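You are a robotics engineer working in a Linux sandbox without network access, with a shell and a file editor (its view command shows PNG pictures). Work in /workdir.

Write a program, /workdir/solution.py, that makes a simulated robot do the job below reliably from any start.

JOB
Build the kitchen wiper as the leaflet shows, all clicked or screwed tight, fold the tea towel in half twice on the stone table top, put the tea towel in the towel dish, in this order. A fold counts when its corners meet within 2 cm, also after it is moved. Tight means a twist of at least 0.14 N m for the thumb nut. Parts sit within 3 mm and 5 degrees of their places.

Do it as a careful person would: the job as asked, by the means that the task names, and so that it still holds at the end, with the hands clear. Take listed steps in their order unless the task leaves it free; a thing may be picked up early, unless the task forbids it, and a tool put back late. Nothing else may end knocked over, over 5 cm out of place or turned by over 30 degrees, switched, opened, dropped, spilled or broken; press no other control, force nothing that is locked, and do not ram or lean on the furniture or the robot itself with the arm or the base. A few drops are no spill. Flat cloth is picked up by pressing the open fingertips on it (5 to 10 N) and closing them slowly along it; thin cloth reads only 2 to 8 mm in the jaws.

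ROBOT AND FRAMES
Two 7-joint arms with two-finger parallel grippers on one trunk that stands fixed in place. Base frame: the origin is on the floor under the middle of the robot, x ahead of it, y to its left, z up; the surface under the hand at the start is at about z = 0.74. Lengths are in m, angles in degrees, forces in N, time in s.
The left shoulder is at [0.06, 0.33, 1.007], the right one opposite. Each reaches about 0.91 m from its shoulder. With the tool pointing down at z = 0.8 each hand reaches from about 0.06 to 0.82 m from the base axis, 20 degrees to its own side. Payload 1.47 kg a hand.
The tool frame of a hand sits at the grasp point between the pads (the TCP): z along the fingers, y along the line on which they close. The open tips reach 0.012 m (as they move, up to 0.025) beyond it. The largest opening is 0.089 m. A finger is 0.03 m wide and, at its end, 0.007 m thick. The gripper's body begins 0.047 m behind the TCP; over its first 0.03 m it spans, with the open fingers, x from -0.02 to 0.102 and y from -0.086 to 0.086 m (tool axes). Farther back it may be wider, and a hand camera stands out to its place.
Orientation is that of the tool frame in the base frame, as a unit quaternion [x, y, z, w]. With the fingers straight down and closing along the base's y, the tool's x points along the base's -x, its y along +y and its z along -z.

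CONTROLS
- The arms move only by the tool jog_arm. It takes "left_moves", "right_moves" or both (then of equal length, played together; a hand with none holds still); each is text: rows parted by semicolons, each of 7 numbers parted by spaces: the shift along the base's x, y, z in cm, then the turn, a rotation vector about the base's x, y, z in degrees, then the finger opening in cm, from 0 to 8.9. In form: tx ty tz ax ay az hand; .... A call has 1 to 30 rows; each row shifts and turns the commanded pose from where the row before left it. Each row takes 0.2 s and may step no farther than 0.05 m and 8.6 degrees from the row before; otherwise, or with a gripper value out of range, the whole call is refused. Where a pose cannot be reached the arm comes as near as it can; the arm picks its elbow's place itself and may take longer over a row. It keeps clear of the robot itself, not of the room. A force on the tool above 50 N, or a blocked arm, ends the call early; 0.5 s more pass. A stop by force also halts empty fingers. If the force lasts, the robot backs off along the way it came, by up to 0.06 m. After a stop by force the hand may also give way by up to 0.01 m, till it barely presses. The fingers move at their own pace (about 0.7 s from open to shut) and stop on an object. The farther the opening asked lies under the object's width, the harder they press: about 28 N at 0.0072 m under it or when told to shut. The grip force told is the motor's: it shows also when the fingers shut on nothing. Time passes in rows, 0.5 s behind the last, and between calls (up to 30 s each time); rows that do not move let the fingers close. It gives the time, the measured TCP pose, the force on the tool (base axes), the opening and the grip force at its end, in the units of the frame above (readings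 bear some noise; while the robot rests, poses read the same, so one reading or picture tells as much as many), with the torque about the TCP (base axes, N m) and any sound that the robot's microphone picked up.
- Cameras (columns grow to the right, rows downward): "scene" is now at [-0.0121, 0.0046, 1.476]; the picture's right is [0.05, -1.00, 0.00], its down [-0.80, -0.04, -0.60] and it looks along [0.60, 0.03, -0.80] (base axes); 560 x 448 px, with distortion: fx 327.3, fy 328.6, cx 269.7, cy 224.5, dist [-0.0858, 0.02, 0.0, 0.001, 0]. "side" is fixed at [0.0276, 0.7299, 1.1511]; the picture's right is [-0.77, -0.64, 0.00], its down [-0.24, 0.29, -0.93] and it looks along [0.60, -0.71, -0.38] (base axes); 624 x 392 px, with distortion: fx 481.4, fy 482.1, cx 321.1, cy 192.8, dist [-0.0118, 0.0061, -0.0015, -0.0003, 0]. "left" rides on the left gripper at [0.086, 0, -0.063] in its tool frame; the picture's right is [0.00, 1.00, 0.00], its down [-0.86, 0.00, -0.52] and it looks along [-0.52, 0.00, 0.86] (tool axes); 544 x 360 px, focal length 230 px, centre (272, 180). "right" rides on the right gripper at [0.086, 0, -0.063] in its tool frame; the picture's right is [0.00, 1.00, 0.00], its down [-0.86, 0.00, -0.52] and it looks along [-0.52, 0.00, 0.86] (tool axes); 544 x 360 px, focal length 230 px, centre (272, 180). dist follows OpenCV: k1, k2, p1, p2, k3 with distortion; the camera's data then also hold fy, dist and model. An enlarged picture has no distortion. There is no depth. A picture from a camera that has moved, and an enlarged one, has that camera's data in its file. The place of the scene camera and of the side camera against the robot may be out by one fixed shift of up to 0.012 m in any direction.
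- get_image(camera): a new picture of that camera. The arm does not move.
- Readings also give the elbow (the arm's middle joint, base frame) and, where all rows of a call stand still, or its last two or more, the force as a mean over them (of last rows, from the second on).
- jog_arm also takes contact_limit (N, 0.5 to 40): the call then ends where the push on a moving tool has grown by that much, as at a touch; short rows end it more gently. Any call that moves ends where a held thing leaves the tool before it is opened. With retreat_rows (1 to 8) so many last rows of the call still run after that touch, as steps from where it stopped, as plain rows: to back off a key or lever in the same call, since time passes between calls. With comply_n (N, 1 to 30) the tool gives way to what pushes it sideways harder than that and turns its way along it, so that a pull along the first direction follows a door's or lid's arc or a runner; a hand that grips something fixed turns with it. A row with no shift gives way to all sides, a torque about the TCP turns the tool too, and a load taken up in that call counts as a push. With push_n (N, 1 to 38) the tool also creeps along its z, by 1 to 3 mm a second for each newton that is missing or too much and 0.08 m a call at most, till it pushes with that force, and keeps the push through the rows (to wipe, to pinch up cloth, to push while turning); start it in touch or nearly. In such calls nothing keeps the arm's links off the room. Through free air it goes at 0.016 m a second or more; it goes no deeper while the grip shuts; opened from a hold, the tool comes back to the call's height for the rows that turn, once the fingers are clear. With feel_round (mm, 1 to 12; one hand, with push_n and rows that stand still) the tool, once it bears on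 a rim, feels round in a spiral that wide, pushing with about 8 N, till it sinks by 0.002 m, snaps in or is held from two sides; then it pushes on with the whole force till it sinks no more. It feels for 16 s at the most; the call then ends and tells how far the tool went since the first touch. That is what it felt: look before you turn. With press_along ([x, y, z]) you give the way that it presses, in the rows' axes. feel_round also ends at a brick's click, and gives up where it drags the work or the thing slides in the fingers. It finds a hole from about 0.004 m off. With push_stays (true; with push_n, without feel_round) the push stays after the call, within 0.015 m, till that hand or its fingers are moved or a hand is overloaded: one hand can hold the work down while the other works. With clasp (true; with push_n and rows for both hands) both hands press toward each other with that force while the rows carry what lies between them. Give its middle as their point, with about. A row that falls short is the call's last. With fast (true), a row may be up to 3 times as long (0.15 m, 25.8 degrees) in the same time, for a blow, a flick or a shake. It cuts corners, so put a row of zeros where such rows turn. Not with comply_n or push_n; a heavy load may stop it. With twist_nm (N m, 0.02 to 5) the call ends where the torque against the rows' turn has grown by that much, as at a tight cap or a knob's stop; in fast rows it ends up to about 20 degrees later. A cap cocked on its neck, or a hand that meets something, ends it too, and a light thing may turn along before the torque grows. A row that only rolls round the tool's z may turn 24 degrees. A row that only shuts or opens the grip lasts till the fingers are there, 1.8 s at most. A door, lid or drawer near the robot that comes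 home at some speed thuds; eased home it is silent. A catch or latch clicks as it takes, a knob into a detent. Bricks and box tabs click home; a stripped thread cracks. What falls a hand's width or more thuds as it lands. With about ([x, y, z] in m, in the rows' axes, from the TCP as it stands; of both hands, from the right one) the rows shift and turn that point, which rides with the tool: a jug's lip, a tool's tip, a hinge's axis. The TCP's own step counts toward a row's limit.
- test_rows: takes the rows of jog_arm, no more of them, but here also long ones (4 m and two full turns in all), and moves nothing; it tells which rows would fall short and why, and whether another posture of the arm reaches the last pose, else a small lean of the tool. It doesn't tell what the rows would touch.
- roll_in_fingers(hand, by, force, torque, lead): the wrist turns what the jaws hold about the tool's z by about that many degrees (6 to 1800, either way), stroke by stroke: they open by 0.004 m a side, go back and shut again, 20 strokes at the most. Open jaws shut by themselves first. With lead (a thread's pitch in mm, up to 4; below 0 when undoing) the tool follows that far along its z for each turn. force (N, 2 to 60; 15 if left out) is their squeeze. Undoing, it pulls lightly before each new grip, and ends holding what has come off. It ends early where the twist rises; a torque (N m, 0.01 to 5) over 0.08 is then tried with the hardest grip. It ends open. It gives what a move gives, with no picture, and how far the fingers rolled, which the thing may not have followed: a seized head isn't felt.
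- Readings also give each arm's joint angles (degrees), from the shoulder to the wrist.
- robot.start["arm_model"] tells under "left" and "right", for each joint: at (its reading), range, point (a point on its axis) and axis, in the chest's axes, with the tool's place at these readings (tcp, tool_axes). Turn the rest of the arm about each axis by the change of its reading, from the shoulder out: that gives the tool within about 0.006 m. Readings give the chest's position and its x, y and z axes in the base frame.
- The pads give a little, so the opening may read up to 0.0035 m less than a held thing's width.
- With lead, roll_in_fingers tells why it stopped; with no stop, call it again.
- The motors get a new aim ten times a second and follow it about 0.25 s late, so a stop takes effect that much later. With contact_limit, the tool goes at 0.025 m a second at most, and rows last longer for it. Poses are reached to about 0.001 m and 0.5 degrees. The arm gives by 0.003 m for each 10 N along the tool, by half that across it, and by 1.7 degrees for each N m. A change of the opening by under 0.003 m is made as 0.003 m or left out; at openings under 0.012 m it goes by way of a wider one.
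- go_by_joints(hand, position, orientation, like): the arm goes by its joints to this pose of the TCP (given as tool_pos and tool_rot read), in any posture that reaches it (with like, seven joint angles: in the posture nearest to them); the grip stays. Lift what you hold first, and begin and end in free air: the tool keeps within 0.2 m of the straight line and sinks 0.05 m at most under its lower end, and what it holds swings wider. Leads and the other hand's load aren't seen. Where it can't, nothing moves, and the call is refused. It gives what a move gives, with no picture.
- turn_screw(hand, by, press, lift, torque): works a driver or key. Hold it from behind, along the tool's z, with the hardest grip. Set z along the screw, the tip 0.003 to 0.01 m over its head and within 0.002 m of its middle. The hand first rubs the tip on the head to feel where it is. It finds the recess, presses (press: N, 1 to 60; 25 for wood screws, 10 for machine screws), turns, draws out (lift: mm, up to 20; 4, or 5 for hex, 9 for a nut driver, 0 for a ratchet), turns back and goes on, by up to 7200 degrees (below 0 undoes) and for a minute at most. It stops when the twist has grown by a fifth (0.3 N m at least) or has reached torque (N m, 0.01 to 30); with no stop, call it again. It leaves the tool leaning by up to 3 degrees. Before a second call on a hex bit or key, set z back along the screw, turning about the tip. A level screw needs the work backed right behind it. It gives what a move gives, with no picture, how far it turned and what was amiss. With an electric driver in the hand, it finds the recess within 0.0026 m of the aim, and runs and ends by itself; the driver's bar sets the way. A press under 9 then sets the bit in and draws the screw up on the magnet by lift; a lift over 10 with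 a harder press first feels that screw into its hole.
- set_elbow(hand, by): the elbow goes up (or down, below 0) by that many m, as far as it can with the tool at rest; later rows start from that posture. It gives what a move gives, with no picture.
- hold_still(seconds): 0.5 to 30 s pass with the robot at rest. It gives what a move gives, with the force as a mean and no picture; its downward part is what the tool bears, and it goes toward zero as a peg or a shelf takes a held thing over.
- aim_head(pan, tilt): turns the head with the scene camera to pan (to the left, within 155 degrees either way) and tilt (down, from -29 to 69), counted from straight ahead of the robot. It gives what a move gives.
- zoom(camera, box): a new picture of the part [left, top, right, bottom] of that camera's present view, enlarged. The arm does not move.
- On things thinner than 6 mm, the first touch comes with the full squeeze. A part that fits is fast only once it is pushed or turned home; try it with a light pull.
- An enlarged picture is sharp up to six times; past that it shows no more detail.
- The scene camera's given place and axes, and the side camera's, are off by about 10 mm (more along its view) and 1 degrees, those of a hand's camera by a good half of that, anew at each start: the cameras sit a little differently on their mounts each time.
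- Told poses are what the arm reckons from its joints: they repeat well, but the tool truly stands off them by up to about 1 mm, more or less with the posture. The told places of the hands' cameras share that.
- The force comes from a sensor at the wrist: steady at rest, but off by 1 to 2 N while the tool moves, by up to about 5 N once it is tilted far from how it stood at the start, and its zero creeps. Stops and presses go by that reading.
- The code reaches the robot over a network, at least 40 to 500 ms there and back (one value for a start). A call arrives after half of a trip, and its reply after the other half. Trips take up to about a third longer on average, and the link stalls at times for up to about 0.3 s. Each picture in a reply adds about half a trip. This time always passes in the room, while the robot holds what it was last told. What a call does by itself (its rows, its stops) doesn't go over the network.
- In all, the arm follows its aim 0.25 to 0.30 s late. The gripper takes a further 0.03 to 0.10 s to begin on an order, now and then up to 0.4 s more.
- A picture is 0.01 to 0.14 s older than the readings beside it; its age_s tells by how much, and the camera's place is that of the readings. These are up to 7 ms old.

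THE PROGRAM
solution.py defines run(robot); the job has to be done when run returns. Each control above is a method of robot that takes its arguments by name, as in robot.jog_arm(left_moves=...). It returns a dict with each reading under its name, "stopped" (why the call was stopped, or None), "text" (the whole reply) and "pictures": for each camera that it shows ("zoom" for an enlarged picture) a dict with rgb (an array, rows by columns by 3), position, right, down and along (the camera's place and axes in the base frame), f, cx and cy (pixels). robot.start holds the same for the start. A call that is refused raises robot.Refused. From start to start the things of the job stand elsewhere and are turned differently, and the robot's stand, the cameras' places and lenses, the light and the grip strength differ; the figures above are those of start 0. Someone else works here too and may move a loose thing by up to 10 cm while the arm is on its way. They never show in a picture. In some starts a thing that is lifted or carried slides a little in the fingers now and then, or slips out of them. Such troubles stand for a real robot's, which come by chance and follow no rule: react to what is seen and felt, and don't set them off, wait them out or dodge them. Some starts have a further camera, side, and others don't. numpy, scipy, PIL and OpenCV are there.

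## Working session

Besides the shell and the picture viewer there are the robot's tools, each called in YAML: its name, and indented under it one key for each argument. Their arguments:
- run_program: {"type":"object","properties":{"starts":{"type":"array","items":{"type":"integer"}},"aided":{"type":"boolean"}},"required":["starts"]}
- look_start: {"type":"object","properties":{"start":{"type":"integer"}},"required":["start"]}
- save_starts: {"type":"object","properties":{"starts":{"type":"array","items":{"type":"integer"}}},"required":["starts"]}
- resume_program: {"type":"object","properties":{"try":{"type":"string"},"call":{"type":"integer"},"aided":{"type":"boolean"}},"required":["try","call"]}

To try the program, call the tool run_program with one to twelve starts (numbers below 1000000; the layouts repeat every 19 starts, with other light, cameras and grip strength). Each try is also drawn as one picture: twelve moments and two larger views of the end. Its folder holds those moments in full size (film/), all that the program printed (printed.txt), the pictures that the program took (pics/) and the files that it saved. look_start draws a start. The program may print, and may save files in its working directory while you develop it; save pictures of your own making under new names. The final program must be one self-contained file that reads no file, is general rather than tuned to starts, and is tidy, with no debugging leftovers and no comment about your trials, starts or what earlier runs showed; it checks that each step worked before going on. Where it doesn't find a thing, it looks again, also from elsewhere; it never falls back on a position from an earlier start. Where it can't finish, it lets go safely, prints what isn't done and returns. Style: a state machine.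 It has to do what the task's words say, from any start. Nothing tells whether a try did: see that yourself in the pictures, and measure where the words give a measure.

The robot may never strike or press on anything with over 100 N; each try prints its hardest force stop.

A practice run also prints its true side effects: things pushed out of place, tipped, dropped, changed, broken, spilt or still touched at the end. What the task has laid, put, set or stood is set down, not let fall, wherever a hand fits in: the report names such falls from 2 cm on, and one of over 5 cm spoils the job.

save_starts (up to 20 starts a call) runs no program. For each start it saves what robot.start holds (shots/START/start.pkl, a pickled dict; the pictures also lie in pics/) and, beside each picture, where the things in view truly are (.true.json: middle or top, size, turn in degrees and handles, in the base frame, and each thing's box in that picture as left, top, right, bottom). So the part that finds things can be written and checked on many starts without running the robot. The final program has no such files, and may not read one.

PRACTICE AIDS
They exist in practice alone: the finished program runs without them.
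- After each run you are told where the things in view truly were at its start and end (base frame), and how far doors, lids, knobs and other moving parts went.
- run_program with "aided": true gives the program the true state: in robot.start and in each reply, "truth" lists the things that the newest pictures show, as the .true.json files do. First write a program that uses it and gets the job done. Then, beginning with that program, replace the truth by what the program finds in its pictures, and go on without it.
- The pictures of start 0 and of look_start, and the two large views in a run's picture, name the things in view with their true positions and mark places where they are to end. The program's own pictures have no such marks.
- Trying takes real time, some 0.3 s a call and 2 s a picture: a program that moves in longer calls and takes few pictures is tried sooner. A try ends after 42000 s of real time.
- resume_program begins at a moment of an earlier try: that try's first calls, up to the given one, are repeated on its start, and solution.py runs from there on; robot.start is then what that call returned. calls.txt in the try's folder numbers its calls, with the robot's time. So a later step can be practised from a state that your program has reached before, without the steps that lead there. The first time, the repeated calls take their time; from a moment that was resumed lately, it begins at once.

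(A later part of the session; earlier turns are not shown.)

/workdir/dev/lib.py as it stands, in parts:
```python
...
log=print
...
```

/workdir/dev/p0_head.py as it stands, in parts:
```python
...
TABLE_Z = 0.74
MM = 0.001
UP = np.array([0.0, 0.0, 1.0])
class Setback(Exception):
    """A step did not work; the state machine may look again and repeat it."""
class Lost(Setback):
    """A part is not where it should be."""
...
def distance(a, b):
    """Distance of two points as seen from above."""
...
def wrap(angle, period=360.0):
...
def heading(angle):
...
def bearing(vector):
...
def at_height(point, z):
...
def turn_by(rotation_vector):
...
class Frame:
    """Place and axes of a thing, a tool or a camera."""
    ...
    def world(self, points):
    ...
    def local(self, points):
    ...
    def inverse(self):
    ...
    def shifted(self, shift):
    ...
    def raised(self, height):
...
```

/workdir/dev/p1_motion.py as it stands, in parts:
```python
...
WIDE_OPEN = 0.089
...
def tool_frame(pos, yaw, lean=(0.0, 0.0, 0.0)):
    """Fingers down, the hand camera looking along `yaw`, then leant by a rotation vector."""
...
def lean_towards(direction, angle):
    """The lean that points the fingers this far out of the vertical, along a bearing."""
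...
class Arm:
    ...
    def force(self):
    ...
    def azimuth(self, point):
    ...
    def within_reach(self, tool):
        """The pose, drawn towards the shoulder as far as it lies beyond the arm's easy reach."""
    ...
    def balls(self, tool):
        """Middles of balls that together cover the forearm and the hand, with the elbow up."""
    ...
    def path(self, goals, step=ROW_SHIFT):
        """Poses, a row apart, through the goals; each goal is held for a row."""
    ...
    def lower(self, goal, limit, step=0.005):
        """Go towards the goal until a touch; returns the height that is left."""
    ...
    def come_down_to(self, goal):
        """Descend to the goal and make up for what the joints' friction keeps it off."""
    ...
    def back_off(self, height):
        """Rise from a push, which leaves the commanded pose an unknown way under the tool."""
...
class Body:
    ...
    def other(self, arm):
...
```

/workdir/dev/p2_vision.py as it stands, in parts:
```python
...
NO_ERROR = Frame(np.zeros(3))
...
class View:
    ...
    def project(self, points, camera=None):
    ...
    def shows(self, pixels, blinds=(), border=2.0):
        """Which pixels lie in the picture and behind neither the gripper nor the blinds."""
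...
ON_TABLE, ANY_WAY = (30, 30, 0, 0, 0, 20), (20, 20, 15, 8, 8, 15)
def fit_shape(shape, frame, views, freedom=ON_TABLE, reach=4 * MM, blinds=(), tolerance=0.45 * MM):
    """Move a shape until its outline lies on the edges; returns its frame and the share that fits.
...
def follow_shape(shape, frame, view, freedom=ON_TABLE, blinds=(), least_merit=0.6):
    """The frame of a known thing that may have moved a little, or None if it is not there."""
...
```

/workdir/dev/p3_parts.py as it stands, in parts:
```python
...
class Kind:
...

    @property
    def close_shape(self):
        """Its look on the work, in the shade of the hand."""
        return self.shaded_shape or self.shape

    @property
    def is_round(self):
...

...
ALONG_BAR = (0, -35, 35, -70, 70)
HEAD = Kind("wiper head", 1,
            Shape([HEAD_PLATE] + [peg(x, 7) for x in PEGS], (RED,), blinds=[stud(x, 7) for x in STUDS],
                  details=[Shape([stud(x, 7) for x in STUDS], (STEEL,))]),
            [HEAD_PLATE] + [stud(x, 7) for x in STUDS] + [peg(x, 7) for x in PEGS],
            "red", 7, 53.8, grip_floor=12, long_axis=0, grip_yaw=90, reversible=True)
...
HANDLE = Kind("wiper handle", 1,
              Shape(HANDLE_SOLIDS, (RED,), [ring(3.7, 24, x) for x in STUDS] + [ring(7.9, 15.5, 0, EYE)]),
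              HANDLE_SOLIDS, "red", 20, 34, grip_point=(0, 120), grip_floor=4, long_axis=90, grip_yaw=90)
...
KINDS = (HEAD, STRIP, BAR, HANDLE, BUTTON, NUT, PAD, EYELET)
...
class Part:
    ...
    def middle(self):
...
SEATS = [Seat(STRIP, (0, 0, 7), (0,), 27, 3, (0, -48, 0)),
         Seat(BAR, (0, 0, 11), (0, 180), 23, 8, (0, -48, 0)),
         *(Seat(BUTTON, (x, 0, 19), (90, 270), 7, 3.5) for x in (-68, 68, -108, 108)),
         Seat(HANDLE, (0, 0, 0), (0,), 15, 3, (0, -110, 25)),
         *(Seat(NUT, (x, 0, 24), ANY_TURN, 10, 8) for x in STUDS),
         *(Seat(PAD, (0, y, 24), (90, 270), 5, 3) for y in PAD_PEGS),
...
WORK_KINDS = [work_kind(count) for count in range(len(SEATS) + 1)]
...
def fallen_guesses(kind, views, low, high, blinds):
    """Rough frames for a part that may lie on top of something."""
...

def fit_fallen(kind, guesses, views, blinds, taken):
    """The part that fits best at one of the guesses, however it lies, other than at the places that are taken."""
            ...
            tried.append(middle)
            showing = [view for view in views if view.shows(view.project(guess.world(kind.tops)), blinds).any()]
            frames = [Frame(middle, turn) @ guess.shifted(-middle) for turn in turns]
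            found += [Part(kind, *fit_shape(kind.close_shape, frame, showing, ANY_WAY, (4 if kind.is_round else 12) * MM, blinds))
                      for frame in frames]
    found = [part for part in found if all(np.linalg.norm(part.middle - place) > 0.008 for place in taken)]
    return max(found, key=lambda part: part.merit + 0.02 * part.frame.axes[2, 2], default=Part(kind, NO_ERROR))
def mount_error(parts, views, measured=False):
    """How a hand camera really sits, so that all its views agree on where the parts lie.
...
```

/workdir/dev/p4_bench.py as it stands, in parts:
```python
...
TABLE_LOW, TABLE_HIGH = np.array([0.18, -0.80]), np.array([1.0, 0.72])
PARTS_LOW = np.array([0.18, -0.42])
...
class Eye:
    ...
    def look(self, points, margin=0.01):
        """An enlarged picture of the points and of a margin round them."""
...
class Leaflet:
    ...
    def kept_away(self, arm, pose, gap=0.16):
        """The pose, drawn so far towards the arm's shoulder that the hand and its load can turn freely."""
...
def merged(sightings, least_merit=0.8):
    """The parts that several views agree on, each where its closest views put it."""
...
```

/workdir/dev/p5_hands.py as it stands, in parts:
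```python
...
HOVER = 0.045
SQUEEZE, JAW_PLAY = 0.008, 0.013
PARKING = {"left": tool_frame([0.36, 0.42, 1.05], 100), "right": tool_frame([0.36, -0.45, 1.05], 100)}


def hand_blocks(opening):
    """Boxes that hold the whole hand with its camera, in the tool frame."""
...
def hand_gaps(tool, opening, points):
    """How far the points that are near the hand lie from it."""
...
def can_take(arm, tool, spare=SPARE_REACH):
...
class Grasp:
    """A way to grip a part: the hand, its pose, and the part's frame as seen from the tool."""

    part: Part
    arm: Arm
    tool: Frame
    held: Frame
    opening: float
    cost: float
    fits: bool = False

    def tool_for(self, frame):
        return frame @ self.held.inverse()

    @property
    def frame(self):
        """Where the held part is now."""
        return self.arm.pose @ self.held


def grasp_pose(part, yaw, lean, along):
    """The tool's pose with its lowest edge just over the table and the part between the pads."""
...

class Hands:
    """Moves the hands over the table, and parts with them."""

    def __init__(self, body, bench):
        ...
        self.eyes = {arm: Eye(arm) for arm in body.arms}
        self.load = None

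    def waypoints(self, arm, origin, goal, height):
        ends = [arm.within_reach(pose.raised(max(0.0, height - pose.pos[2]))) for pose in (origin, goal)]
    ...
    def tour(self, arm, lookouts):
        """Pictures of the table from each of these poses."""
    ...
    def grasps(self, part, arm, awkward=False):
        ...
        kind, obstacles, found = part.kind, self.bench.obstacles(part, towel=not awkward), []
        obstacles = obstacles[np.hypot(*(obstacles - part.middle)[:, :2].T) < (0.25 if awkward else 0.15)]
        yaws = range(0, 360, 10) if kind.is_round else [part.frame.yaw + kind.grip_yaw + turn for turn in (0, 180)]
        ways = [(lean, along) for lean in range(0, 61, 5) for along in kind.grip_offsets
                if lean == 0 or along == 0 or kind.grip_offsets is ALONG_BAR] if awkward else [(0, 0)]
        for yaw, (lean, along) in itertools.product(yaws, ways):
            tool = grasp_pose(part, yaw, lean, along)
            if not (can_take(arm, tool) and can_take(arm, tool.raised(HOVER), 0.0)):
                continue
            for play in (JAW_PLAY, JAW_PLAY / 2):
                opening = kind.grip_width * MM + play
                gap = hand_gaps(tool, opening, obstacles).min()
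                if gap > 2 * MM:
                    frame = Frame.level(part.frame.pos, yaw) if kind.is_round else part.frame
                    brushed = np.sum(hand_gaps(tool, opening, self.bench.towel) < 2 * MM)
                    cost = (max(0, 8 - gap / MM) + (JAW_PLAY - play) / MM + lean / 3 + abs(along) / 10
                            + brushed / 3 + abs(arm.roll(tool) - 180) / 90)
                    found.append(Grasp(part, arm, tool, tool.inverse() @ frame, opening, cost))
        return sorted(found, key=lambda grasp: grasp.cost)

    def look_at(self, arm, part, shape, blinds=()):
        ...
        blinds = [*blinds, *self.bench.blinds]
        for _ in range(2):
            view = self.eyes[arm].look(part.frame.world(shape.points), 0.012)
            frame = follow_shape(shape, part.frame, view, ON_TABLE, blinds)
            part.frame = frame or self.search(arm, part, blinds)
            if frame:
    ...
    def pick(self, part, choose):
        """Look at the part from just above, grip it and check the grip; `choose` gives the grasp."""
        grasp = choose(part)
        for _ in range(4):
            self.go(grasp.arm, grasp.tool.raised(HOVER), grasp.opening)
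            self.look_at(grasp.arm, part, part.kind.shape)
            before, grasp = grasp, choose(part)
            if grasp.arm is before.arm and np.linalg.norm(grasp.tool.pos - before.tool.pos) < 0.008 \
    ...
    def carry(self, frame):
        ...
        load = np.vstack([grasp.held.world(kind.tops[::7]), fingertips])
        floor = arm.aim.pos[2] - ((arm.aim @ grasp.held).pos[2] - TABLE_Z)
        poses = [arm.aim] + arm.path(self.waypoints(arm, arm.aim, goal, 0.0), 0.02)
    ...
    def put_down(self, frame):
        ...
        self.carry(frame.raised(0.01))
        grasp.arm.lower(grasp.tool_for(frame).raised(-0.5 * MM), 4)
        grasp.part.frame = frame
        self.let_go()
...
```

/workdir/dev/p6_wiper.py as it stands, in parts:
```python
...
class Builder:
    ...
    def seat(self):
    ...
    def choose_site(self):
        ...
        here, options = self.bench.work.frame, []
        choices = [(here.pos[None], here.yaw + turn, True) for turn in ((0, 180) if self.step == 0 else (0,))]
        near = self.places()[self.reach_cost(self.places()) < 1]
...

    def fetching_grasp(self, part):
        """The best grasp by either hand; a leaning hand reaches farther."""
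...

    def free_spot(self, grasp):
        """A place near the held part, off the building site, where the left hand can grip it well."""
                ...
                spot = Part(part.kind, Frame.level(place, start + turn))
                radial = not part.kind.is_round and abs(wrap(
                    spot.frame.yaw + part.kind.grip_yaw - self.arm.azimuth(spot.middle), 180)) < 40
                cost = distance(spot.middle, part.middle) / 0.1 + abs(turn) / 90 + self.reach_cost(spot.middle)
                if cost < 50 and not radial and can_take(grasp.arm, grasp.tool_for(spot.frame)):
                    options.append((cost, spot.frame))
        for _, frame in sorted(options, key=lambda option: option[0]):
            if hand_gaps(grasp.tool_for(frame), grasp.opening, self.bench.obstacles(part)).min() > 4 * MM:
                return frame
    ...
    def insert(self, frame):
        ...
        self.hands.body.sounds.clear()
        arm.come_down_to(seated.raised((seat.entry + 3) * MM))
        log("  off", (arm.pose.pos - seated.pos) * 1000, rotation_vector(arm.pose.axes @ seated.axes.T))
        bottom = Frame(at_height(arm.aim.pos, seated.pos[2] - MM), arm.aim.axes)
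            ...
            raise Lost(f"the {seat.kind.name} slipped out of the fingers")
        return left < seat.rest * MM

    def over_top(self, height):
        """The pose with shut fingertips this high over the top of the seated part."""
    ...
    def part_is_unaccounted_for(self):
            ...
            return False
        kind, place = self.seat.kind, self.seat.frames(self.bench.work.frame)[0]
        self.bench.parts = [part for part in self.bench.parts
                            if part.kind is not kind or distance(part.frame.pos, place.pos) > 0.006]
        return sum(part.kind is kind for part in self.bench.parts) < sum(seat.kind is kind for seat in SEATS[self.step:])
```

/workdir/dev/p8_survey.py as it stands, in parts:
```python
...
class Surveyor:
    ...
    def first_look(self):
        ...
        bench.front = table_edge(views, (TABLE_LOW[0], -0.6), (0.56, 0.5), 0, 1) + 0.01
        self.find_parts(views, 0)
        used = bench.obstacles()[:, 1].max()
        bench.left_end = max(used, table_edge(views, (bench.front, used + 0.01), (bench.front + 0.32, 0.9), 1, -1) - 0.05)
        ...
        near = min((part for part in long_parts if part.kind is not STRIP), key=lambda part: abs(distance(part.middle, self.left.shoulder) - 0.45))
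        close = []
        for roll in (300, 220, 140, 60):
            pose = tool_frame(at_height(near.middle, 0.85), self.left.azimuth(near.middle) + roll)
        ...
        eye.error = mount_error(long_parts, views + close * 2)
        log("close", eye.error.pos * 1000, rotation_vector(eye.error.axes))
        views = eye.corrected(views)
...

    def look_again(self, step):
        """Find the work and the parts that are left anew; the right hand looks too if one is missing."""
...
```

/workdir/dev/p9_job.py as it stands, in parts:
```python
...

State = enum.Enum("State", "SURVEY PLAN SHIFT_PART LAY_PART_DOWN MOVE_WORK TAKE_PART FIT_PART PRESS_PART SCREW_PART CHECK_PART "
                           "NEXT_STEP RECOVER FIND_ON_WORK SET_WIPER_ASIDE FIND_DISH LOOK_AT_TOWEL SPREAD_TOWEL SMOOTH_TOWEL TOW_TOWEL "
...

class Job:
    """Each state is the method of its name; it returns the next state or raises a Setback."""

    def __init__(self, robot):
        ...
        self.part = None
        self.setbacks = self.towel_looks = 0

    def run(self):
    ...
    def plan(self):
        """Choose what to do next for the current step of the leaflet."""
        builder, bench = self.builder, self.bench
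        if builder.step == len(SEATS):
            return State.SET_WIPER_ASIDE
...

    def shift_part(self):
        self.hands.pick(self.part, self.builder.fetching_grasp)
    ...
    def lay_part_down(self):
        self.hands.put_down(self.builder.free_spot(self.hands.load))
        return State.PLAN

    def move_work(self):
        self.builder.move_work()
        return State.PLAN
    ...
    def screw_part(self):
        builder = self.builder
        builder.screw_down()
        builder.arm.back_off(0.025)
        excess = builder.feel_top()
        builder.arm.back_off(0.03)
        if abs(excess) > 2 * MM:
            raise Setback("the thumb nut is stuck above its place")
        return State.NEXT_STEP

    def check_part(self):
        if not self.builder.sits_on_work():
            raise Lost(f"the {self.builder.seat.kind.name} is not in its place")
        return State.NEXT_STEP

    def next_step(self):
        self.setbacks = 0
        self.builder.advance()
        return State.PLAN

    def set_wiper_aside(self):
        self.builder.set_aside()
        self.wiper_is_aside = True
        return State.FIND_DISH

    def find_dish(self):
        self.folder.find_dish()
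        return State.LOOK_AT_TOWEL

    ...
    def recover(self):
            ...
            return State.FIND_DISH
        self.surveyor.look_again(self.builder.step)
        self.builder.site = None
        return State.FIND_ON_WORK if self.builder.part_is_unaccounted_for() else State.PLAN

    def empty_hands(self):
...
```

```bash
cd /workdir/dev; sed -n 10,40p p4_bench.py; sed -n 162,186p p4_bench.py; cat xo.py; echo ----; cat xj.py; echo ----; cat xdev.py; echo ---; sed -n '/^def recovery/,/^def zooms/p' lib.py; cat t_st0.py | head -50
```

```text
class Eye:
    """A hand camera, with what is known of its mount and of its colours."""

    def __init__(self, arm):
        self.arm, self.error, self.white = arm, NO_ERROR, None
        picture = arm.body.robot.start["pictures"][arm.side]
        self.size = np.array(np.shape(picture["rgb"])[1::-1], float)
        self.focal = float(picture["f"])

    def take(self, box):
        reply = self.arm.body.call("zoom", camera=self.arm.side, box=[round(side) for side in box])
        return View(reply["pictures"]["zoom"], self.error, self.arm.width, self.white)

    def look(self, points, margin=0.01):
        """An enlarged picture of the points and of a margin round them."""
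        camera = self.arm.pose @ NOMINAL_MOUNT @ self.error
        offsets = block((-1, 1), (-1, 1), (0,)) / MM * margin
        local = camera.local((np.asarray(points)[:, None] + offsets).reshape(-1, 3))
        pixels = np.clip(self.size / 2 + self.focal * local[:, :2] / np.maximum(local[:, 2:], 0.01), 0, self.size)
        half = self.size / 2 * max(0.17, *np.ptp(pixels, axis=0) / self.size)
        middle = np.clip((pixels.min(axis=0) + pixels.max(axis=0)) / 2, half, self.size - half)
        return self.take([*(middle - half), *(middle + half)])

    def look_round(self):
        """Three enlarged pictures that cover what the open fingers leave free."""
        boxes = ((0, 0, 0.55, 0.7), (0.45, 0, 1, 0.7), (0.22, 0.33, 0.78, 1))
        return [self.take(np.tile(self.size, 2) * box) for box in boxes]

    def corrected(self, views):
        return [View(view.picture, self.error, view.opening, self.white) for view in views]

def merged(sightings, least_merit=0.8):
    """The parts that several views agree on, each where its closest views put it."""
    groups = []
    for part, pixel in sorted(sightings, key=lambda sighting: sighting[1] / sighting[0].merit ** 4):
        for group in groups:
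            if group[0].kind is part.kind and distance(group[0].middle, part.middle) < 0.012:
                group.append(part)
                break
        else:
            groups.append([part])
    groups.sort(key=lambda group: (group[0].kind.is_round, -sum(part.merit - least_merit + 0.15 for part in group)))
    parts = []
    for group in groups:
        part = group[0]
        wanted = sum(other.kind is part.kind for other in parts) < part.kind.count
        if wanted and max(other.merit for other in group) > least_merit and not any(other.covers(part.middle) for other in parts):
            parts.append(part)
    return parts


def gaps_to_boxes(points, boxes):
    """How far each point is from the nearest of the boxes, which are given by their corners."""
    return np.min([np.linalg.norm(np.maximum(np.maximum(box.min(axis=0) - points, points - box.max(axis=0)), 0), axis=1)
                   for box in boxes], axis=0)

SHOTS=False; DRAW=False; STOP=[None,0,False]; FIRST=None; TMAX=1300
CYC=[0]
def variant(robot): pass
_lat=Job.look_at_towel
def _look(self):
    r=_lat(self)
    if r is State.STOW_TOWEL: log('VARIANT',SCOOP_BITE,4)
    if r is State.DONE and CYC[0]<2 and self.body.readings['time_s']<T0[0]+750:
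        CYC[0]+=1; log('FIRSTDONE'); return State.LIFT_TOWEL_OUT
    return r
Job.look_at_towel=_look
----
import traceback
SHOT=[0]; T0=[]
def corners(b):
    t=truth(b,'tea towel')
    return (np.array(t[0]['own_corners']),t[0]) if t else (None,None)
def shot(b,tag):
    if not SHOTS: return
    SHOT[0]+=1; cam='side' if 'side' in b.robot.start['pictures'] and SHOTS=='side' else 'scene'
    v=View(b.call('get_image',camera=cam)['pictures'][cam]); c,t=corners(b)
    if c is not None: log('CORNERS',tag,((c-[0,0,0.74])*1000).round().astype(int).tolist(),'tip',(tip_of(b.right.pose)*1000-[0,0,740]).round(),b.right.width)
    p=np.mean([a.pose.pos for a in b.arms if a.holds_something] or [b.right.pose.pos],axis=0)
    if c is not None: p=(p+c.mean(axis=0))/2
    u=v.project(p); w=min(0.25*v.focal/v.camera.local(p)[2],v.size[1]/1.6-1); h=w*.8
    u=np.clip(u,[w,h],v.size-[w,h]); pic=b.call('zoom',camera=cam,box=[round(u[0]-w),round(u[1]-h),round(u[0]+w),round(u[1]+h)])['pictures']['zoom']
    cv2.imwrite('s%02d_%s.png'%(SHOT[0],tag),cv2.resize(np.asarray(pic['rgb'])[...,2::-1],(480,384),interpolation=cv2.INTER_AREA))
def gaps(b,tag,haul):
    if 'truth' not in b.robot.start: return
    b.call('get_image',camera='scene'); c,t=corners(b); tip=tip_of(b.right.pose); d=truth(b,'towel dish')
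    if c is None: return
    D=max(np.linalg.norm(p-q) for p in c for q in c)
    log('LAY',tag,'max %.0f'%(D*1000),'ahead',((c-tip)@heading(haul.course)*1000).round(),'side',((c-tip)@heading(haul.course+90)*1000).round(),'z',((c[:,2]-0.74)*1000).round(),b.right.width,d and d[0].get('top',d[0].get('centre'))[:2])
def seen(b,cl):
    try: _seen(b,cl)
    except Exception: log(traceback.format_exc())
def _seen(b,cl):
    SHOT[0]+=1; pl=cl.plan; im=np.clip(pl.raw*200,0,255).astype(np.uint8); im[~pl.seen]=0
    for q in pl.pixels(cl.outline[::2]).round().astype(int): im[q[1],q[0]]=(255,255,0)
    P=lambda p:tuple(pl.pixels(p).round().astype(int).tolist())
    for k in cl.corners:
        cv2.line(im,P(k.pos),P(k.pos+0.02*k.onward),(255,0,0),1); cv2.line(im,P(k.pos),P(k.pos+0.02*k.backward),(0,0,255),1)
    c,t=corners(b); txt='%.2f '%cl.lies_open
    if t:
        for i,q in enumerate(c): cv2.circle(im,P(q),2,[(255,0,0),(0,255,255),(0,0,255),(255,0,255)][i],-1)
        D=lambda i,j:round(1000*np.linalg.norm(c[i]-c[j])); d=[D(0,1),D(2,3),D(1,2),D(0,3),D(0,2),D(1,3)]
        log('RESULT seen',cl.middle[:2].round(3),'open %.2f/%.2f'%(cl.lies_open,t['lies_open']),'merits',[(round(float(k.merit),2),round(1000*distance(k.pos,cl.outline[cl.nearest(k.pos)]),1)) for k in cl.corners],'edges',len(cl.edges),'true',d,'top',round(t['top_z']*1000-740)); txt+=str(d)
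    else: log('RESULT seen',cl.middle[:2].round(3),'open %.2f/0'%cl.lies_open,'merits',[round(float(k.merit),2) for k in cl.corners])
    np.savez_compressed('s%02d_plan.npz'%SHOT[0],raw=np.clip(pl.raw*160,0,255).astype(np.uint8),colour=np.clip(pl.colour*160,0,255).astype(np.uint8),seen=pl.seen,mask=cl.mask,low=pl.low,z=pl.z,true=c if t else 0)
    for k in cl.bends: cv2.circle(im,P(k.pos),4,(255,128,0),1)
    m=np.array(P(cl.middle)); h=240; im=np.pad(im,((h,h),(h,h),(0,0)))[m[1]+20:m[1]+2*h-20,m[0]:m[0]+2*h]
    im=np.ascontiguousarray(im[::-1,::-1]); cv2.putText(im,txt,(4,434),0,0.5,(255,0,0),1); cv2.imwrite('s%02d_seen.png'%SHOT[0],im[...,::-1])
def _wrap(name):
    f=getattr(Job,name)
    def g(self):
        if name in CKS and hasattr(self.body,'count'):
            keep=self.folder.fingers.cloth; self.folder.fingers.cloth=None; save(self,self.body,name); self.folder.fingers.cloth=keep
        if name=='find_dish': T0.append(self.body.readings['time_s'])
        log('STATE',name,self.builder.step,self.part.kind.name if self.part and name in('shift_part','take_part') else '')
        if name in('spread_towel','smooth_towel') and self.body.readings['time_s']>T0[0]+TMAX: print('TMAX'); return State.GIVE_UP
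        if name==STOP[0]:
            STOP[1]-=1
            if STOP[1]<0: return State.DONE
        try: r=f(self)
        except Setback as e:
            log('SETBACK',e)
            if STOP[2]: shot(self.body,'setback'); print(e); return State.DONE
            raise
        if name in('survey','recover'): report(self.body,self.bench)
        return r
    setattr(Job,name,g)
CKS=('plan','recover','look_at_towel','set_wiper_aside','find_dish')
for _s in State:
    if hasattr(Job,_s.name.lower()) and _s.name!='GIVE_UP': _wrap(_s.name.lower())
def run(robot):
    job=load(CK,robot) if CK else Job(robot)
    if CK:
        job.state=State[job.state.name]
        if not hasattr(job.bench,'left_end') or job.bench.left_end is None: job.bench.left_end=0.62
        if not isinstance(job.bench.dish,Part): job.bench.dish=Part(DISH,Frame.level(at_height(job.bench.dish.mean(axis=0),TABLE_Z)))
        if not hasattr(job,'folder'): job.folder=Folder(job.hands)
        for a,b in ((job,Job.__new__(Job)),(job.folder,Folder(job.hands))):
            for k,v in b.__dict__.items(): a.__dict__.setdefault(k,v)
        job.__dict__.setdefault('towel_looks',0); job.__dict__.setdefault('wiper_is_aside',(FIRST or job.state.name) in ('FIND_DISH','LOOK_AT_TOWEL'))
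        if FIRST: job.state=State[FIRST]
    variant(robot); job.run()
def views(b,tag):
    """pictures of the held towel from the other hand"""
    L=b.left; tip=tip_of(b.right.pose); y=yaw_and_lean(b.right.pose)[0]
    SHOT[0]+=1; pic=b.call('get_image',camera='right')['pictures']['right']
    cv2.imwrite('s%02d_%s.png'%(SHOT[0],tag),cv2.resize(np.asarray(pic['rgb'])[...,2::-1],(544,360),interpolation=cv2.INTER_AREA))
----


# ---- dev wrapper
import pickle, sys, io, base64, types, re, time
np.set_printoptions(precision=4,suppress=True,linewidth=200)
def truth(b,name): return [t for t in b.readings.get('truth',[]) if t['name']==name]
def extra(r):
    t=' | '.join(l for l in r['text'].split('\n') if not any(l.startswith(k) for k in('left_','right_','chest','head pan','time_s','truth')) and 'joints allow' not in l)
    return t.replace('the force on the tool changed by as much as was asked; the commanded pose now lies on the row\'s line, as far along as the tool got','TOUCH')
COUNT=[0]
LOG=open('log.txt','w')
def log(*a):
    print(*a,file=LOG); LOG.flush()
_call=Body.call
def _logged(self,control,**k):
    r=_call(self,control,**k)
    self.count=COUNT[0]=getattr(self,'count',0)+1
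    if control in('zoom','get_image'):
        log(self.count,control,k.get('camera'),k.get('box')); return r
    sides=[s for s in('left','right') if s+'_moves' in k or k.get('hand')==s]
    o={a:b for a,b in k.items() if not a.endswith('_moves') and a not in('hand','like','orientation','position')}
    for s in sides:
        a=getattr(self,s); y,l=yaw_and_lean(a.pose)
        log(self.count,'t%.1f'%r['time_s'],control[:4],s[0],k.get(s+'_moves','').count(';')+1,o or '',a.pose.pos,'y%.1f l%.1f'%(y,np.linalg.norm(l)),'F',a.force.round(1),'Tz',a.reading('torque')[2],'g',a.width,a.reading('finger_force'),'J%.0f/%.0f'%tuple(a.reading('joint angles')[0:3:2]),extra(r))
    return r
Body.call=_logged
_fit=fit_shape
def draw(view,items,name):
    if not DRAW: return
    im=np.clip(view.colour*140,0,255).astype(np.uint8); im=cv2.resize(im,None,fx=1.5,fy=1.5,interpolation=cv2.INTER_CUBIC)
    for shape,frame,*bl in items:
        for p in view.outline(shape,frame,*bl)[3]:
            cv2.circle(im,tuple(np.round(((p+0.5)*1.5-0.5)*8).astype(int).tolist()),6,(0,255,0),-1,cv2.LINE_AA,3)
    cv2.imwrite(name,im[...,::-1])
def _kinds(): return {'dish':DISH,**{'k%d'%i:k for i,k in enumerate(KINDS)},**{'w%d'%i:k for i,k in enumerate(WORK_KINDS) if i},**{'s%d'%i:k for i,k in enumerate(SEATS)}}
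def _module():
    m=types.ModuleType(__name__); m.__dict__.update(globals()); sys.modules[__name__]=m
def save(obj,body,tag=''):
    _module(); ids={id(v):k for k,v in _kinds().items()}; ids[id(body.robot)]='robot'
    class P(pickle.Pickler):
        def persistent_id(s,o): return ids.get(id(o))
    body.readings.pop('pictures',None)
    with open('ck%04d.pkl'%body.count,'wb') as f: P(f).dump(obj)
    log('CHECKPOINT',body.count,tag)
def load(path,robot):
    _module(); table={**_kinds(),'robot':robot}
    class U(pickle.Unpickler):
        def persistent_load(s,k): return table[k]
    return U(io.BytesIO(base64.b64decode(path))).load()
def report(b,bench):
    for p in bench.things:
        t=[t for t in truth(b,p.kind.name) if distance(t['centre'],p.middle)<0.04]
        log('  ',p.kind.name,p.frame.pos,round(p.frame.yaw,1),round(p.merit,2),[(x['centre'],x['yaw'],x['tilt']) for x in t])
---
def recovery(run,k=0):
    """job at k-th recover, the tour views of it, truth lines"""
    L=open('/workdir/runs/'+run+'/log.txt').read().split('\n')
    i=[i for i,l in enumerate(L) if l.startswith('CHECKPOINT') and l.endswith('recover')][k]; n=int(L[i].split()[1])
    j=next(j for j in range(i+2,len(L)) if L[j].startswith('STATE')); m=max(int(l.split()[0]) for l in L[i:j] if re.match(r'\d+ ',l))
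    job=load_ck(run+'/ck%04d.pkl'%n)
    V=[View(load_pic(p),job.hands.eyes[getattr(job.body,s)].error,0.0888) for c,s,p in zooms(run) if n<c<=m]
    return job,V,[l for l in L[i:j] if l.startswith('   ')]
from lib import *
import multiprocessing as mp
def one(r):
    job,V,T=recovery(r); step=job.builder.step; b=job.bench
    job.surveyor.find_parts(V[:12],step); o=[]
    for p in b.parts:
        bl=b.blinds
        f,m=fit_shape(p.kind.shape,p.frame,V[:12],reach=3*MM,blinds=bl)
        f2,m2=fit_shape(p.kind.shape,p.frame,V[:12],(30,30,20,10,10,20),reach=(3 if p.kind.is_round else 10)*MM,blinds=bl)
        o.append('%s %.2f/%.2f z%.0f t%.0f'%(p.kind.name.split()[1][:3],m,m2,(f2.pos[2]-.74)*1000,f2.tilt))
    return r,step,' | '.join(o)
with mp.Pool(6) as p:
    for r in p.map(one,['069_start71','070_start87','067_start10','070_start89','067_start33','069_start66','069_start72','070_start93','070_start79','070_start80']): print(*r)
```

```bash
cd /workdir/dev; cat > /tmp/e.py <<'EOF'
from sub import *
# ---- p3
sub('p3_parts.py','''    @property
    def lies_flat(self):''','''    @property
    def bottom(self):
        return np.vstack(self.solids)[:, 2].min()

    @property
    def lies_flat(self):''')
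# ---- p5
sub('p5_hands.py','''SQUEEZE, JAW_PLAY = 0.008, 0.013
''','''SQUEEZE, JAW_PLAY = 0.008, 0.013
TIPPING = 68
''')
sub('p5_hands.py','''    """A way to grip a part: the hand, its pose, and the part's frame as seen from the tool."""
''','''    """A way to grip a part: the hand, its pose, and the part's frame as seen from the tool.

    A toppled part is handled as if it stood upright, until the hand leans by `tipping` to stand it up.
    """
''')
sub('p5_hands.py','''    opening: float
    cost: float
    fits: bool = False

    def tool_for(self, frame):
        return frame @ self.held.inverse()
''','''    cost: float
    opening: float = WIDE_OPEN
    fits: bool = False
    toppled: bool = False
    tipping: float = 0.0

    def tool_for(self, frame):
        return frame @ self.held.inverse()

    def tool_to_lay(self, frame):
        pivot = frame.pos + 0.01 * UP
        return Frame(pivot, turn_by(lean_towards(frame.yaw + 180, self.tipping))) @ self.tool_for(frame).shifted(-pivot)
''')
sub('p5_hands.py','''class Hands:
''','''def ways_to_grip(part, arm, awkward):
    """The grasps of a part that lies flat or askew; the hand tilts with it."""
    kind, level = part.kind, Frame.level(part.frame.pos, part.frame.yaw)
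    tilt = part.frame @ level.inverse()
    yaws = range(0, 360, 10) if kind.is_round else [level.yaw + kind.grip_yaw + turn for turn in (0, 180)]
    ways = [(lean, along) for lean in range(0, 61, 5) for along in kind.grip_offsets
            if lean == 0 or along == 0 or kind.grip_offsets is ALONG_BAR] if awkward else [(0, 0)]
    for yaw, (lean, along) in itertools.product(yaws, ways):
        tool = tilt @ grasp_pose(Part(kind, level), yaw, lean, along)
        lowest = tool.world(np.vstack(hand_blocks(kind.grip_width * MM + JAW_PLAY)))[:, 2].min()
        tool = tool.raised(max(0.0, TABLE_Z - lowest))
        frame = tilt @ Frame.level(level.pos, yaw if kind.is_round else level.yaw)
        if lowest > TABLE_Z - 0.01:
            yield Grasp(part, arm, tool, tool.inverse() @ frame, lean / 3 + abs(along) / 10 + max(0.0, TABLE_Z - lowest) / MM)


def ways_to_grip_toppled(part, arm):
    """The grasps across the axis of a round part that has fallen over."""
    axis = part.frame.axes[:, 2]
    for yaw, along in itertools.product(bearing(axis) + np.arange(0, 360, 10), part.kind.grip_offsets):
        if abs(axis @ heading(yaw + 90)) < 0.15:
            frame = Frame.level(at_height(part.middle, max(part.bottom, TABLE_Z)), yaw)
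            tool = grasp_pose(Part(replace(part.kind, grip_floor=0.8), frame), yaw, 0, along)
            tips = axis @ heading(yaw) < 0.3 and along <= 0
            yield Grasp(part, arm, tool, tool.inverse() @ frame, along / 5 if tips else 12, toppled=True, tipping=TIPPING * tips)


class Hands:
''')
between('p5_hands.py','''        obstacles = obstacles[np.hypot(*(obstacles - part.middle)''','''        return sorted(found, key=lambda grasp: grasp.cost)''','''        obstacles = obstacles[np.hypot(*(obstacles - part.middle)[:, :2].T) < (0.25 if awkward else 0.15)]
        if not part.lies_flat:
            obstacles = obstacles - 3 * MM * UP
        toppled = kind.is_round and part.is_toppled
        for grasp in ways_to_grip_toppled(part, arm) if toppled else ways_to_grip(part, arm, awkward):
            tool = grasp.tool
            if not (can_take(arm, tool) and can_take(arm, tool.raised(HOVER), 0.0)):
                continue
            for play in (JAW_PLAY, JAW_PLAY / 2):
                opening = kind.grip_width * MM + play
                gap = hand_gaps(tool, opening, obstacles).min()
                if gap > 2 * MM:
                    brushed = np.sum(hand_gaps(tool, opening, self.bench.towel) < 2 * MM)
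                    cost = max(0, 8 - gap / MM) + (JAW_PLAY - play) / MM + brushed / 3 + abs(arm.roll(tool) - 180) / 90
                    found.append(replace(grasp, opening=opening, cost=grasp.cost + cost))
                    break
''')
sub('p5_hands.py','''        for _ in range(2):
            view = self.eyes[arm].look(part.frame.world(shape.points), 0.012)
            frame = follow_shape(shape, part.frame, view, ON_TABLE, blinds)
''','''        for least_merit in (0.78 if part in self.bench.parts else 0.6, 0.6):
            view = self.eyes[arm].look(part.frame.world(shape.points), 0.012)
            frame = follow_shape(shape, part.frame, view, ON_TABLE, blinds, least_merit)
''')
sub('p5_hands.py','''        grasp = choose(part)
        for _ in range(4):
            self.go(grasp.arm, grasp.tool.raised(HOVER), grasp.opening)
            self.look_at(grasp.arm, part, part.kind.shape)
''','''        self.handled, grasp = part, choose(part)
        for _ in range(4):
            self.go(grasp.arm, grasp.tool.raised(HOVER), grasp.opening)
            if part.lies_flat:
                self.look_at(grasp.arm, part, part.kind.shape)
''')
sub('p5_hands.py','''        self.load = None

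    def waypoints''','''        self.load = self.handled = None

    def waypoints''')
sub('p5_hands.py','''((arm.aim @ grasp.held).pos[2] - TABLE_Z)''','''(Part(kind, arm.aim @ grasp.held).bottom - TABLE_Z)''')
sub('p5_hands.py','''        grasp.arm.lower(grasp.tool_for(frame).raised(-0.5 * MM), 4)
''','''        if grasp.tipping:
            self.move_load(grasp.arm.path([grasp.tool_to_lay(frame).raised(0.012)]))
        grasp.arm.lower(grasp.tool_to_lay(frame).raised(-0.5 * MM), 4)
''')
# ---- p6
sub('p6_wiper.py','''        choices = [(here.pos[None], here.yaw''','''        choices = [(at_height(here.pos, TABLE_Z)[None], here.yaw''')
between('p6_wiper.py','''    def fetching_grasp(self, part):''','''    def free_spot(self, grasp):''','''    def fetching_grasps(self, part):
        """The grasps by either hand; a leaning hand reaches farther."""
        plain, awkward = ((grasp for arm in self.hands.body.arms for grasp in self.hands.grasps(part, arm, awkward))
                          for awkward in (False, True))
        return list(plain) or list(awkward)

''')
between('p6_wiper.py','''    def fetching_grasps(self, part):''','''    def free_spot(self, grasp):''','''    def any_grasps(self, part, awkward=False):
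        """The grasps by either hand, awkward ones only if there are no others; a leaning hand reaches farther."""
        grasps = [grasp for arm in self.hands.body.arms for grasp in self.hands.grasps(part, arm, awkward)]
        return grasps if grasps or awkward else self.any_grasps(part, True)

    def fetching_grasp(self, part):
        grasps = self.any_grasps(part)
        if not grasps:
            raise Setback(f"no hand can get at the {part.kind.name}")
        return min(grasps, key=lambda grasp: grasp.cost + 5 * (grasp.arm is not self.arm))

    def first_to_move(self, part):
        """The part itself if a hand can get at it, else the nearest thing that hems it in."""
        gaps = {thing: np.hypot(*(thing.tops - part.middle)[:, :2].T).min() for thing in self.bench.things if thing is not part}
        near = sorted((thing for thing in gaps if gaps[thing] < 0.07), key=gaps.get)
        return next((thing for thing in [part, *near] if self.any_grasps(thing)), part)

    def can_lay(self, grasp, frame):
        """Whether the arm can set the part down there. Its wrist leans farthest sideways and inwards."""
        arm, tool = grasp.arm, grasp.tool_to_lay(frame)
        return can_take(arm, grasp.tool_for(frame)) and (not grasp.tipping or (
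            can_take(arm, tool, 0.03) and abs(arm.roll(tool) - 180) > 70
            and self.bench.leaflet.foot.local(arm.balls(tool))[:, 0].max() < -0.08))

''')
sub('p6_wiper.py','''radial = not part.kind.is_round and abs(wrap(''','''radial = (grasp.toppled or not part.kind.is_round) and abs(wrap(''')
sub('p6_wiper.py','''not radial and can_take(grasp.arm, grasp.tool_for(spot.frame)):''','''not radial and self.can_lay(grasp, spot.frame):''')
sub('p6_wiper.py','''            if hand_gaps(grasp.tool_for(frame), grasp.opening, self.bench.obstacles(part)).min() > 4 * MM:''','''            if hand_gaps(grasp.tool_to_lay(frame), grasp.opening, self.bench.obstacles(part)).min() > 4 * MM:''')
sub('p6_wiper.py','''        arm.come_down_to(seated.raised((seat.entry + 3) * MM))
''','''        unloaded = arm.force[2]
        arm.come_down_to(seated.raised((seat.entry + 3) * MM))
        if abs(arm.force[2] - unloaded) > 3 and not self.snapped:
            arm.back_off(0.02)
            raise Setback(f"the {seat.kind.name} touches the work too early")
''')
sub('p6_wiper.py','''        return left < seat.rest * MM

''','''        return left < seat.rest * MM or self.snapped

''')
between('p6_wiper.py','''        kind, place = self.seat.kind, self.seat.frames(self.bench.work.frame)[0]
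''','''        return sum(part.kind is kind for part in self.bench.parts) <''','''        kind, place = self.seat.kind, self.seat.frames(self.bench.work.frame)[0].pos
        self.bench.parts = [part for part in self.bench.parts
                            if part.kind is not kind or distance(part.frame.pos, place) > 0.006
                            or part.frame.tilt > 20 or part.frame.pos[2] - place[2] > 0.011]
''')
# ---- p8
between('p8_survey.py','''        close = []
''','''        log("close"''','''        eye.error = mount_error(long_parts, views + self.close_views(self.left, near, 0.01) * 2)
''')
sub('p8_survey.py','''        self.find_parts(views, 0)
''','''        if HEAD in self.find_parts(views, 0):
            raise Lost("the wiper head was not found")
''')
s=open('p8_survey.py').read()
s=s[:s.index('    def look_again')]+'''    def close_views(self, arm, part, margin):
        """Pictures of a part from four sides."""
        views = []
        for roll in (300, 220, 140, 60):
            pose = arm.within_reach(tool_frame(at_height(part.middle, 0.85), arm.azimuth(part.middle) + roll))
            self.hands.go(arm, self.bench.leaflet.kept_away(arm, pose), WIDE_OPEN)
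            views.append(self.hands.eyes[arm].look(part.frame.world(part.kind.shape.points), margin))
        return views

    def look_again(self, step):
        """Find the work and the parts that are left anew; returns those of them that may have fallen."""
        bench = self.bench
        resting = [replace(thing) for thing in bench.things if thing.lies_flat and thing is not self.hands.handled]
        views = self.hands.tour(self.left, LEFT_LOOKOUTS)
        if self.find_parts(views, step):
            views += self.hands.tour(self.right, RIGHT_LOOKOUTS)
            for kind in self.find_parts(views, step):
                part = bench.work if kind is bench.work.kind else Part(kind, NO_ERROR)
                if self.refit(part, views, step) and part is not bench.work:
                    bench.parts.append(part)
        return [thing for thing in bench.things if not (thing.lies_flat and any(
            other.kind is thing.kind and distance(other.middle, thing.middle) < 0.006 for other in resting))]

    def find_parts(self, views, step):
        """Find the work and the parts that lie flat on the table; returns the kinds of those that are missing."""
        bench, blinds = self.bench, self.bench.blinds
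        missing = [WORK_KINDS[step]]
        for kind in WORK_KINDS[step:step + 2]:
            works = merged(self.sightings(views, [kind], blinds), 0.8 if kind is HEAD else 0.6)
            if works:
                bench.work = Part(missing.pop(), works[0].frame)
                blinds = blinds + works[0].solids * (kind is not HEAD)
                break
        needed = collections.Counter(seat.kind for seat in SEATS[step:])
        parts = merged(self.sightings(views, needed, blinds))
        bench.parts = [part for kind in KINDS for part in [part for part in parts if part.kind is kind][:needed[kind]]]
        needed.subtract(part.kind for part in bench.parts)
        return missing + list(needed.elements())

    def refit(self, part, views, step):
        """Find a part in the views, however it lies; returns whether they show it."""
        bench, kind = self.bench, part.kind
        seated = [Part(kind, seat.frames(bench.work.frame)[0]) for seat in SEATS[:step] if seat.kind is kind]
        taken = [other.middle for other in bench.things + seated if other is not part and other.kind.colour == kind.colour]
        guesses = [part.frame, *fallen_guesses(kind, views, (bench.front, PARTS_LOW[1]), TABLE_HIGH, bench.blinds)]
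        fallen = fit_fallen(kind, guesses, views, bench.blinds, taken)
        flat = Frame.level(at_height(fallen.middle if kind.is_round else fallen.frame.pos, TABLE_Z), fallen.frame.yaw)
        flat, merit = fit_shape(kind.close_shape, flat, showing(Part(kind, flat), views, bench.blinds), blinds=bench.blinds)
        log("  refit", kind.name, round(fallen.merit, 2), round(merit, 2), fallen.middle, fallen.frame.axes[:, 2])
        if fallen.merit < 0.55:
            return False
        part.frame = flat if merit > fallen.merit - 0.05 else fallen.frame
        return True

    def inspect(self, part, step):
        """Look closely at how a part lies."""
        arm = min(self.hands.body.arms, key=lambda arm: max(distance(part.middle, arm.shoulder), 0.72))
        self.refit(part, self.close_views(arm, part, 0.025), step)
'''
open('p8_survey.py','w').write(s)
sub('p3_parts.py','''def fit_fallen(kind''','''def showing(part, views, blinds):
    return [view for view in views if view.shows(view.project(part.tops), blinds).any()]


def fit_fallen(kind''')
sub('p3_parts.py','''            showing = [view for view in views if view.shows(view.project(guess.world(kind.tops)), blinds).any()]
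            frames = [Frame(middle, turn) @ guess.shifted(-middle) for turn in turns]
            found += [Part(kind, *fit_shape(kind.close_shape, frame, showing, ANY_WAY, (4 if kind.is_round else 12) * MM, blinds))
                      for frame in frames]
''','''            own_views, reach = showing(Part(kind, guess), views, blinds), (4 if kind.is_round else 12) * MM
            frames = [Frame(middle, turn) @ guess.shifted(-middle) for turn in turns]
            found += [Part(kind, *fit_shape(kind.close_shape, frame, own_views, ANY_WAY, reach, blinds)) for frame in frames]
''')
# ---- p9
between('p9_job.py','''State = enum.Enum(''','''

class Job:''','''State = enum.Enum("State", """SURVEY PLAN SHIFT_PART LAY_PART_DOWN MOVE_WORK TAKE_PART FIT_PART PRESS_PART SCREW_PART
                           CHECK_PART NEXT_STEP SET_WIPER_ASIDE FIND_DISH LOOK_AT_TOWEL SPREAD_TOWEL SMOOTH_TOWEL
                           TOW_TOWEL FOLD_LENGTHWISE FOLD_CROSSWISE STOW_TOWEL LIFT_TOWEL_OUT
                           RECOVER INSPECT RIGHT_FALLEN_PART FIND_ON_WORK DONE GIVE_UP""")
MAX_SETBACKS, MAX_PLANS, MAX_TOWEL_LOOKS = 8, 30, 110
''')
sub('p9_job.py','''        self.setbacks = self.towel_looks = 0
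''','''        self.doubtful = []
        self.setbacks = self.plans = self.towel_looks = 0
''')
between('p9_job.py','''        builder, bench = self.builder, self.bench
        if builder.step == len(SEATS):''','''    def shift_part(self):''','''        builder = self.builder
        if builder.step == len(SEATS):
            return State.SET_WIPER_ASIDE
        self.plans += 1
        if self.plans > MAX_PLANS:
            return State.GIVE_UP
        if builder.site is None:
            builder.choose_site()
        part, state = self.next_move()
        self.part = builder.first_to_move(part)
        if not self.part.lies_flat:
            return State.RIGHT_FALLEN_PART
        return state if self.part is part else State.SHIFT_PART

    def next_move(self):
        """The thing that has to be moved next, and the state that moves it."""
        builder = self.builder
        fallen = [thing for thing in self.bench.things if not thing.lies_flat]
        if fallen:
            return max(fallen, key=lambda thing: thing.middle[2]), State.RIGHT_FALLEN_PART
        on_site, wanted = builder.work_is_on_site(), builder.next_part()
        for part in builder.in_the_way(builder.site):
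            if not (part is wanted and (on_site or part.kind is HANDLE)):
                return part, State.SHIFT_PART
        return (wanted, State.TAKE_PART) if on_site else (self.bench.work, State.MOVE_WORK)

''')
sub('p9_job.py','''        self.hands.put_down(self.builder.free_spot(self.hands.load))
        return State.PLAN
''','''        self.hands.put_down(self.builder.free_spot(self.hands.load))
        if self.part is self.bench.work:
            self.builder.site = None
        return State.PLAN
''')
sub('p9_job.py','''        self.setbacks = 0
        self.builder.advance()''','''        self.setbacks = self.plans = 0
        self.builder.advance()''')
sub('p9_job.py','''        self.surveyor.look_again(self.builder.step)
        self.builder.site = None
        return State.FIND_ON_WORK if self.builder.part_is_unaccounted_for() else State.PLAN
''','''        self.doubtful = self.surveyor.look_again(self.builder.step)
        self.builder.site = None
        return State.INSPECT

    def inspect(self):
        """Look closely at each thing that may have fallen."""
        for part in self.doubtful:
            self.surveyor.inspect(part, self.builder.step)
        unaccounted_for = self.builder.part_is_unaccounted_for()
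        return State.FIND_ON_WORK if unaccounted_for and all(thing.lies_flat for thing in self.bench.things) else State.PLAN

    def right_fallen_part(self):
        """Lay a thing flat that has fallen over, or onto others that it may hide."""
        self.shift_part()
        self.lay_part_down()
        return State.RECOVER
''')
EOF
cat sub.py; PYTHONPATH=. python3 /tmp/e.py && git -C /workdir status >/dev/null 2>&1; diff <(sed -n '/def any_grasps/,/def in_the_way/p' p6_wiper.py) /dev/null | head -5; sed -n 1,40p lib.py; cat t_fake.py | head -70
```

```text
def sub(f,*pairs):
    s=open(f).read()
    if isinstance(pairs[0],str): pairs=[pairs]
    for a,b in pairs:
        assert a in s,(f,a)
        s=s.replace(a,b)
    open(f,'w').write(s)
def between(f,a,b,new):
    s=open(f).read(); i=s.index(a); j=s.index(b,i) if b else len(s)
    open(f,'w').write(s[:i]+new+s[j:])
1,48d0
<     def any_grasps(self, part, awkward=False):
<         """The grasps by either hand, awkward ones only if there are no others; a leaning hand reaches farther."""
<         grasps = [grasp for arm in self.hands.body.arms for grasp in self.hands.grasps(part, arm, awkward)]
<         return grasps if grasps or awkward else self.any_grasps(part, True)
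import glob,os,pickle,json,sys
_d=os.path.dirname(os.path.abspath(__file__))
for _f in sorted(glob.glob(_d+'/p[0-9]*.py')):
    exec(compile(open(_f).read(),_f,'exec'))
np.set_printoptions(precision=4,suppress=True,linewidth=170)
from PIL import Image
def overlay(view,items,scale=2):
    im=cv2.resize(np.clip(view.colour*140,0,255).astype(np.uint8),None,fx=scale,fy=scale,interpolation=cv2.INTER_CUBIC)
    for shape,frame,*bl in items:
        for p in view.outline(shape,frame,*bl)[3]:
            cv2.circle(im,tuple(np.round(((p+0.5)*scale-0.5)*8).astype(int).tolist()),6,(0,255,0),-1,cv2.LINE_AA,3)
    return im
def sheet(ims,cols=3,out='/workdir/pics/m.png',scale=1):
    if scale!=1: ims=[cv2.resize(i,None,fx=scale,fy=scale,interpolation=cv2.INTER_AREA) for i in ims]
    h=max(i.shape[0] for i in ims); w=max(i.shape[1] for i in ims)
    W=np.zeros((h*((len(ims)+cols-1)//cols),w*min(cols,len(ims)),3),np.uint8)
    for j,i in enumerate(ims): W[h*(j//cols):h*(j//cols)+i.shape[0],w*(j%cols):w*(j%cols)+i.shape[1]]=i
    Image.fromarray(W).save(out)
def load_pic(path):
    p=json.load(open(path[:-4]+'.json')); p['rgb']=np.array(Image.open(path).convert('RGB')); return p
def true_things(s):
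    th={}
    for f in sorted(glob.glob(f'/workdir/shots/{s%19}/pics/*.true.json')):
        for t in json.load(open(f))['things']: th[(t['name'],tuple(t.get('centre',t.get('top'))))]=t
    return list(th.values())
def true_frame(t):
    f=Frame.level(at_height(t['centre'],0.74),t['yaw'])
    o={'rubber strip':4,'wiper handle':-93.75}.get(t['name'],0)
    return Frame(f.world([0,o*MM,0]),f.axes)
log=print
def load_ck(path):
    table={'dish':DISH,**{'k%d'%i:k for i,k in enumerate(KINDS)},**{'w%d'%i:k for i,k in enumerate(WORK_KINDS) if i},**{'s%d'%i:k for i,k in enumerate(SEATS)},'robot':None}
    class U(pickle.Unpickler):
        def persistent_load(s,k): return table[k]
        def find_class(s,m,n): return globals()[n] if n in globals() and not m.startswith(('numpy','scipy','builtins','copyreg')) else super().find_class(m,n)
    return U(open('/workdir/runs/'+path,'rb')).load()
def draw(*a): pass
COUNT=[0]
def shot(*a): pass
def seen(*a): pass
# offline: a fake robot that only integrates rows, to catch python errors
exec(open('/workdir/dev/t_tow.py').read().split("if __name__=='__main__':\n    log")[0])
class Fake:
    Refused=KeyError
    def __init__(s,b): s.b=b; s.n=0; s.fail=0
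    def go_by_joints(s,hand,position,orientation,like): return {hand+'_tool_pos':position,hand+'_tool_rot':orientation,'text':'','stopped':None}
    def jog_arm(s,**k):
        r={'text':'','stopped':None}; s.n+=1
        for a in s.b.arms:
            if a.side+'_moves' not in k: continue
            p=a.pose; rows=np.array([[float(v) for v in x.split()] for x in k[a.side+'_moves'].split(';')]); assert len(rows)<=30
            for w in rows:
                assert np.linalg.norm(w[:3])<=5 and np.linalg.norm(w[3:6])<=8.6 and 0<=w[6]<=8.9,w
                p=Frame(p.pos+w[:3]/100,turn_by(w[3:6])@p.axes)
            z=tip_of(p,w[6]/100)[2]
            if z<0.7415: p=p.raised(0.7415-z); r['stopped']='touch' if 'contact_limit' in k else None
            width=max(w[6]/100,0.004) if w[6]>0 or a.width>0 else 0
            if w[6]==0 and a.width>0.01 and s.fail: s.fail-=1; width=0
            r.update({a.side+'_tool_pos':p.pos,a.side+'_tool_rot':Rotation.from_matrix(p.axes).as_quat(),a.side+'_grip_width':width,a.side+'_finger_force':25*(w[6]==0)})
        return r
ClothHands.hover=lambda self,arm,pose,opening,alone:self.hands.go(arm,pose.raised(CLOTH_HOVER),opening,alone)
job=bench_job(0); R=job.body.robot=Fake(job.body); F=job.folder=Folder(job.hands); G=F.fingers; F.map_table()
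fr=Frame.level([0.52,0,CLOTH_Z],80); G.cloth=flat(fr,0.34,(1,1))
R.fail=1; print(F.can_be_smoothed()); job.smooth_towel(); print(F.can_be_smoothed()); R.fail=1; job.spread_towel(); F.lift_out(); G.cloth=flat(fr,0.34); job.tow_towel(); job.fold_lengthwise()
R.fail=2
try: job.fold_lengthwise()
except Setback as e: print(e); job.empty_hands()
job.fold_crosswise(); job.stow_towel(); print(R.n)
```

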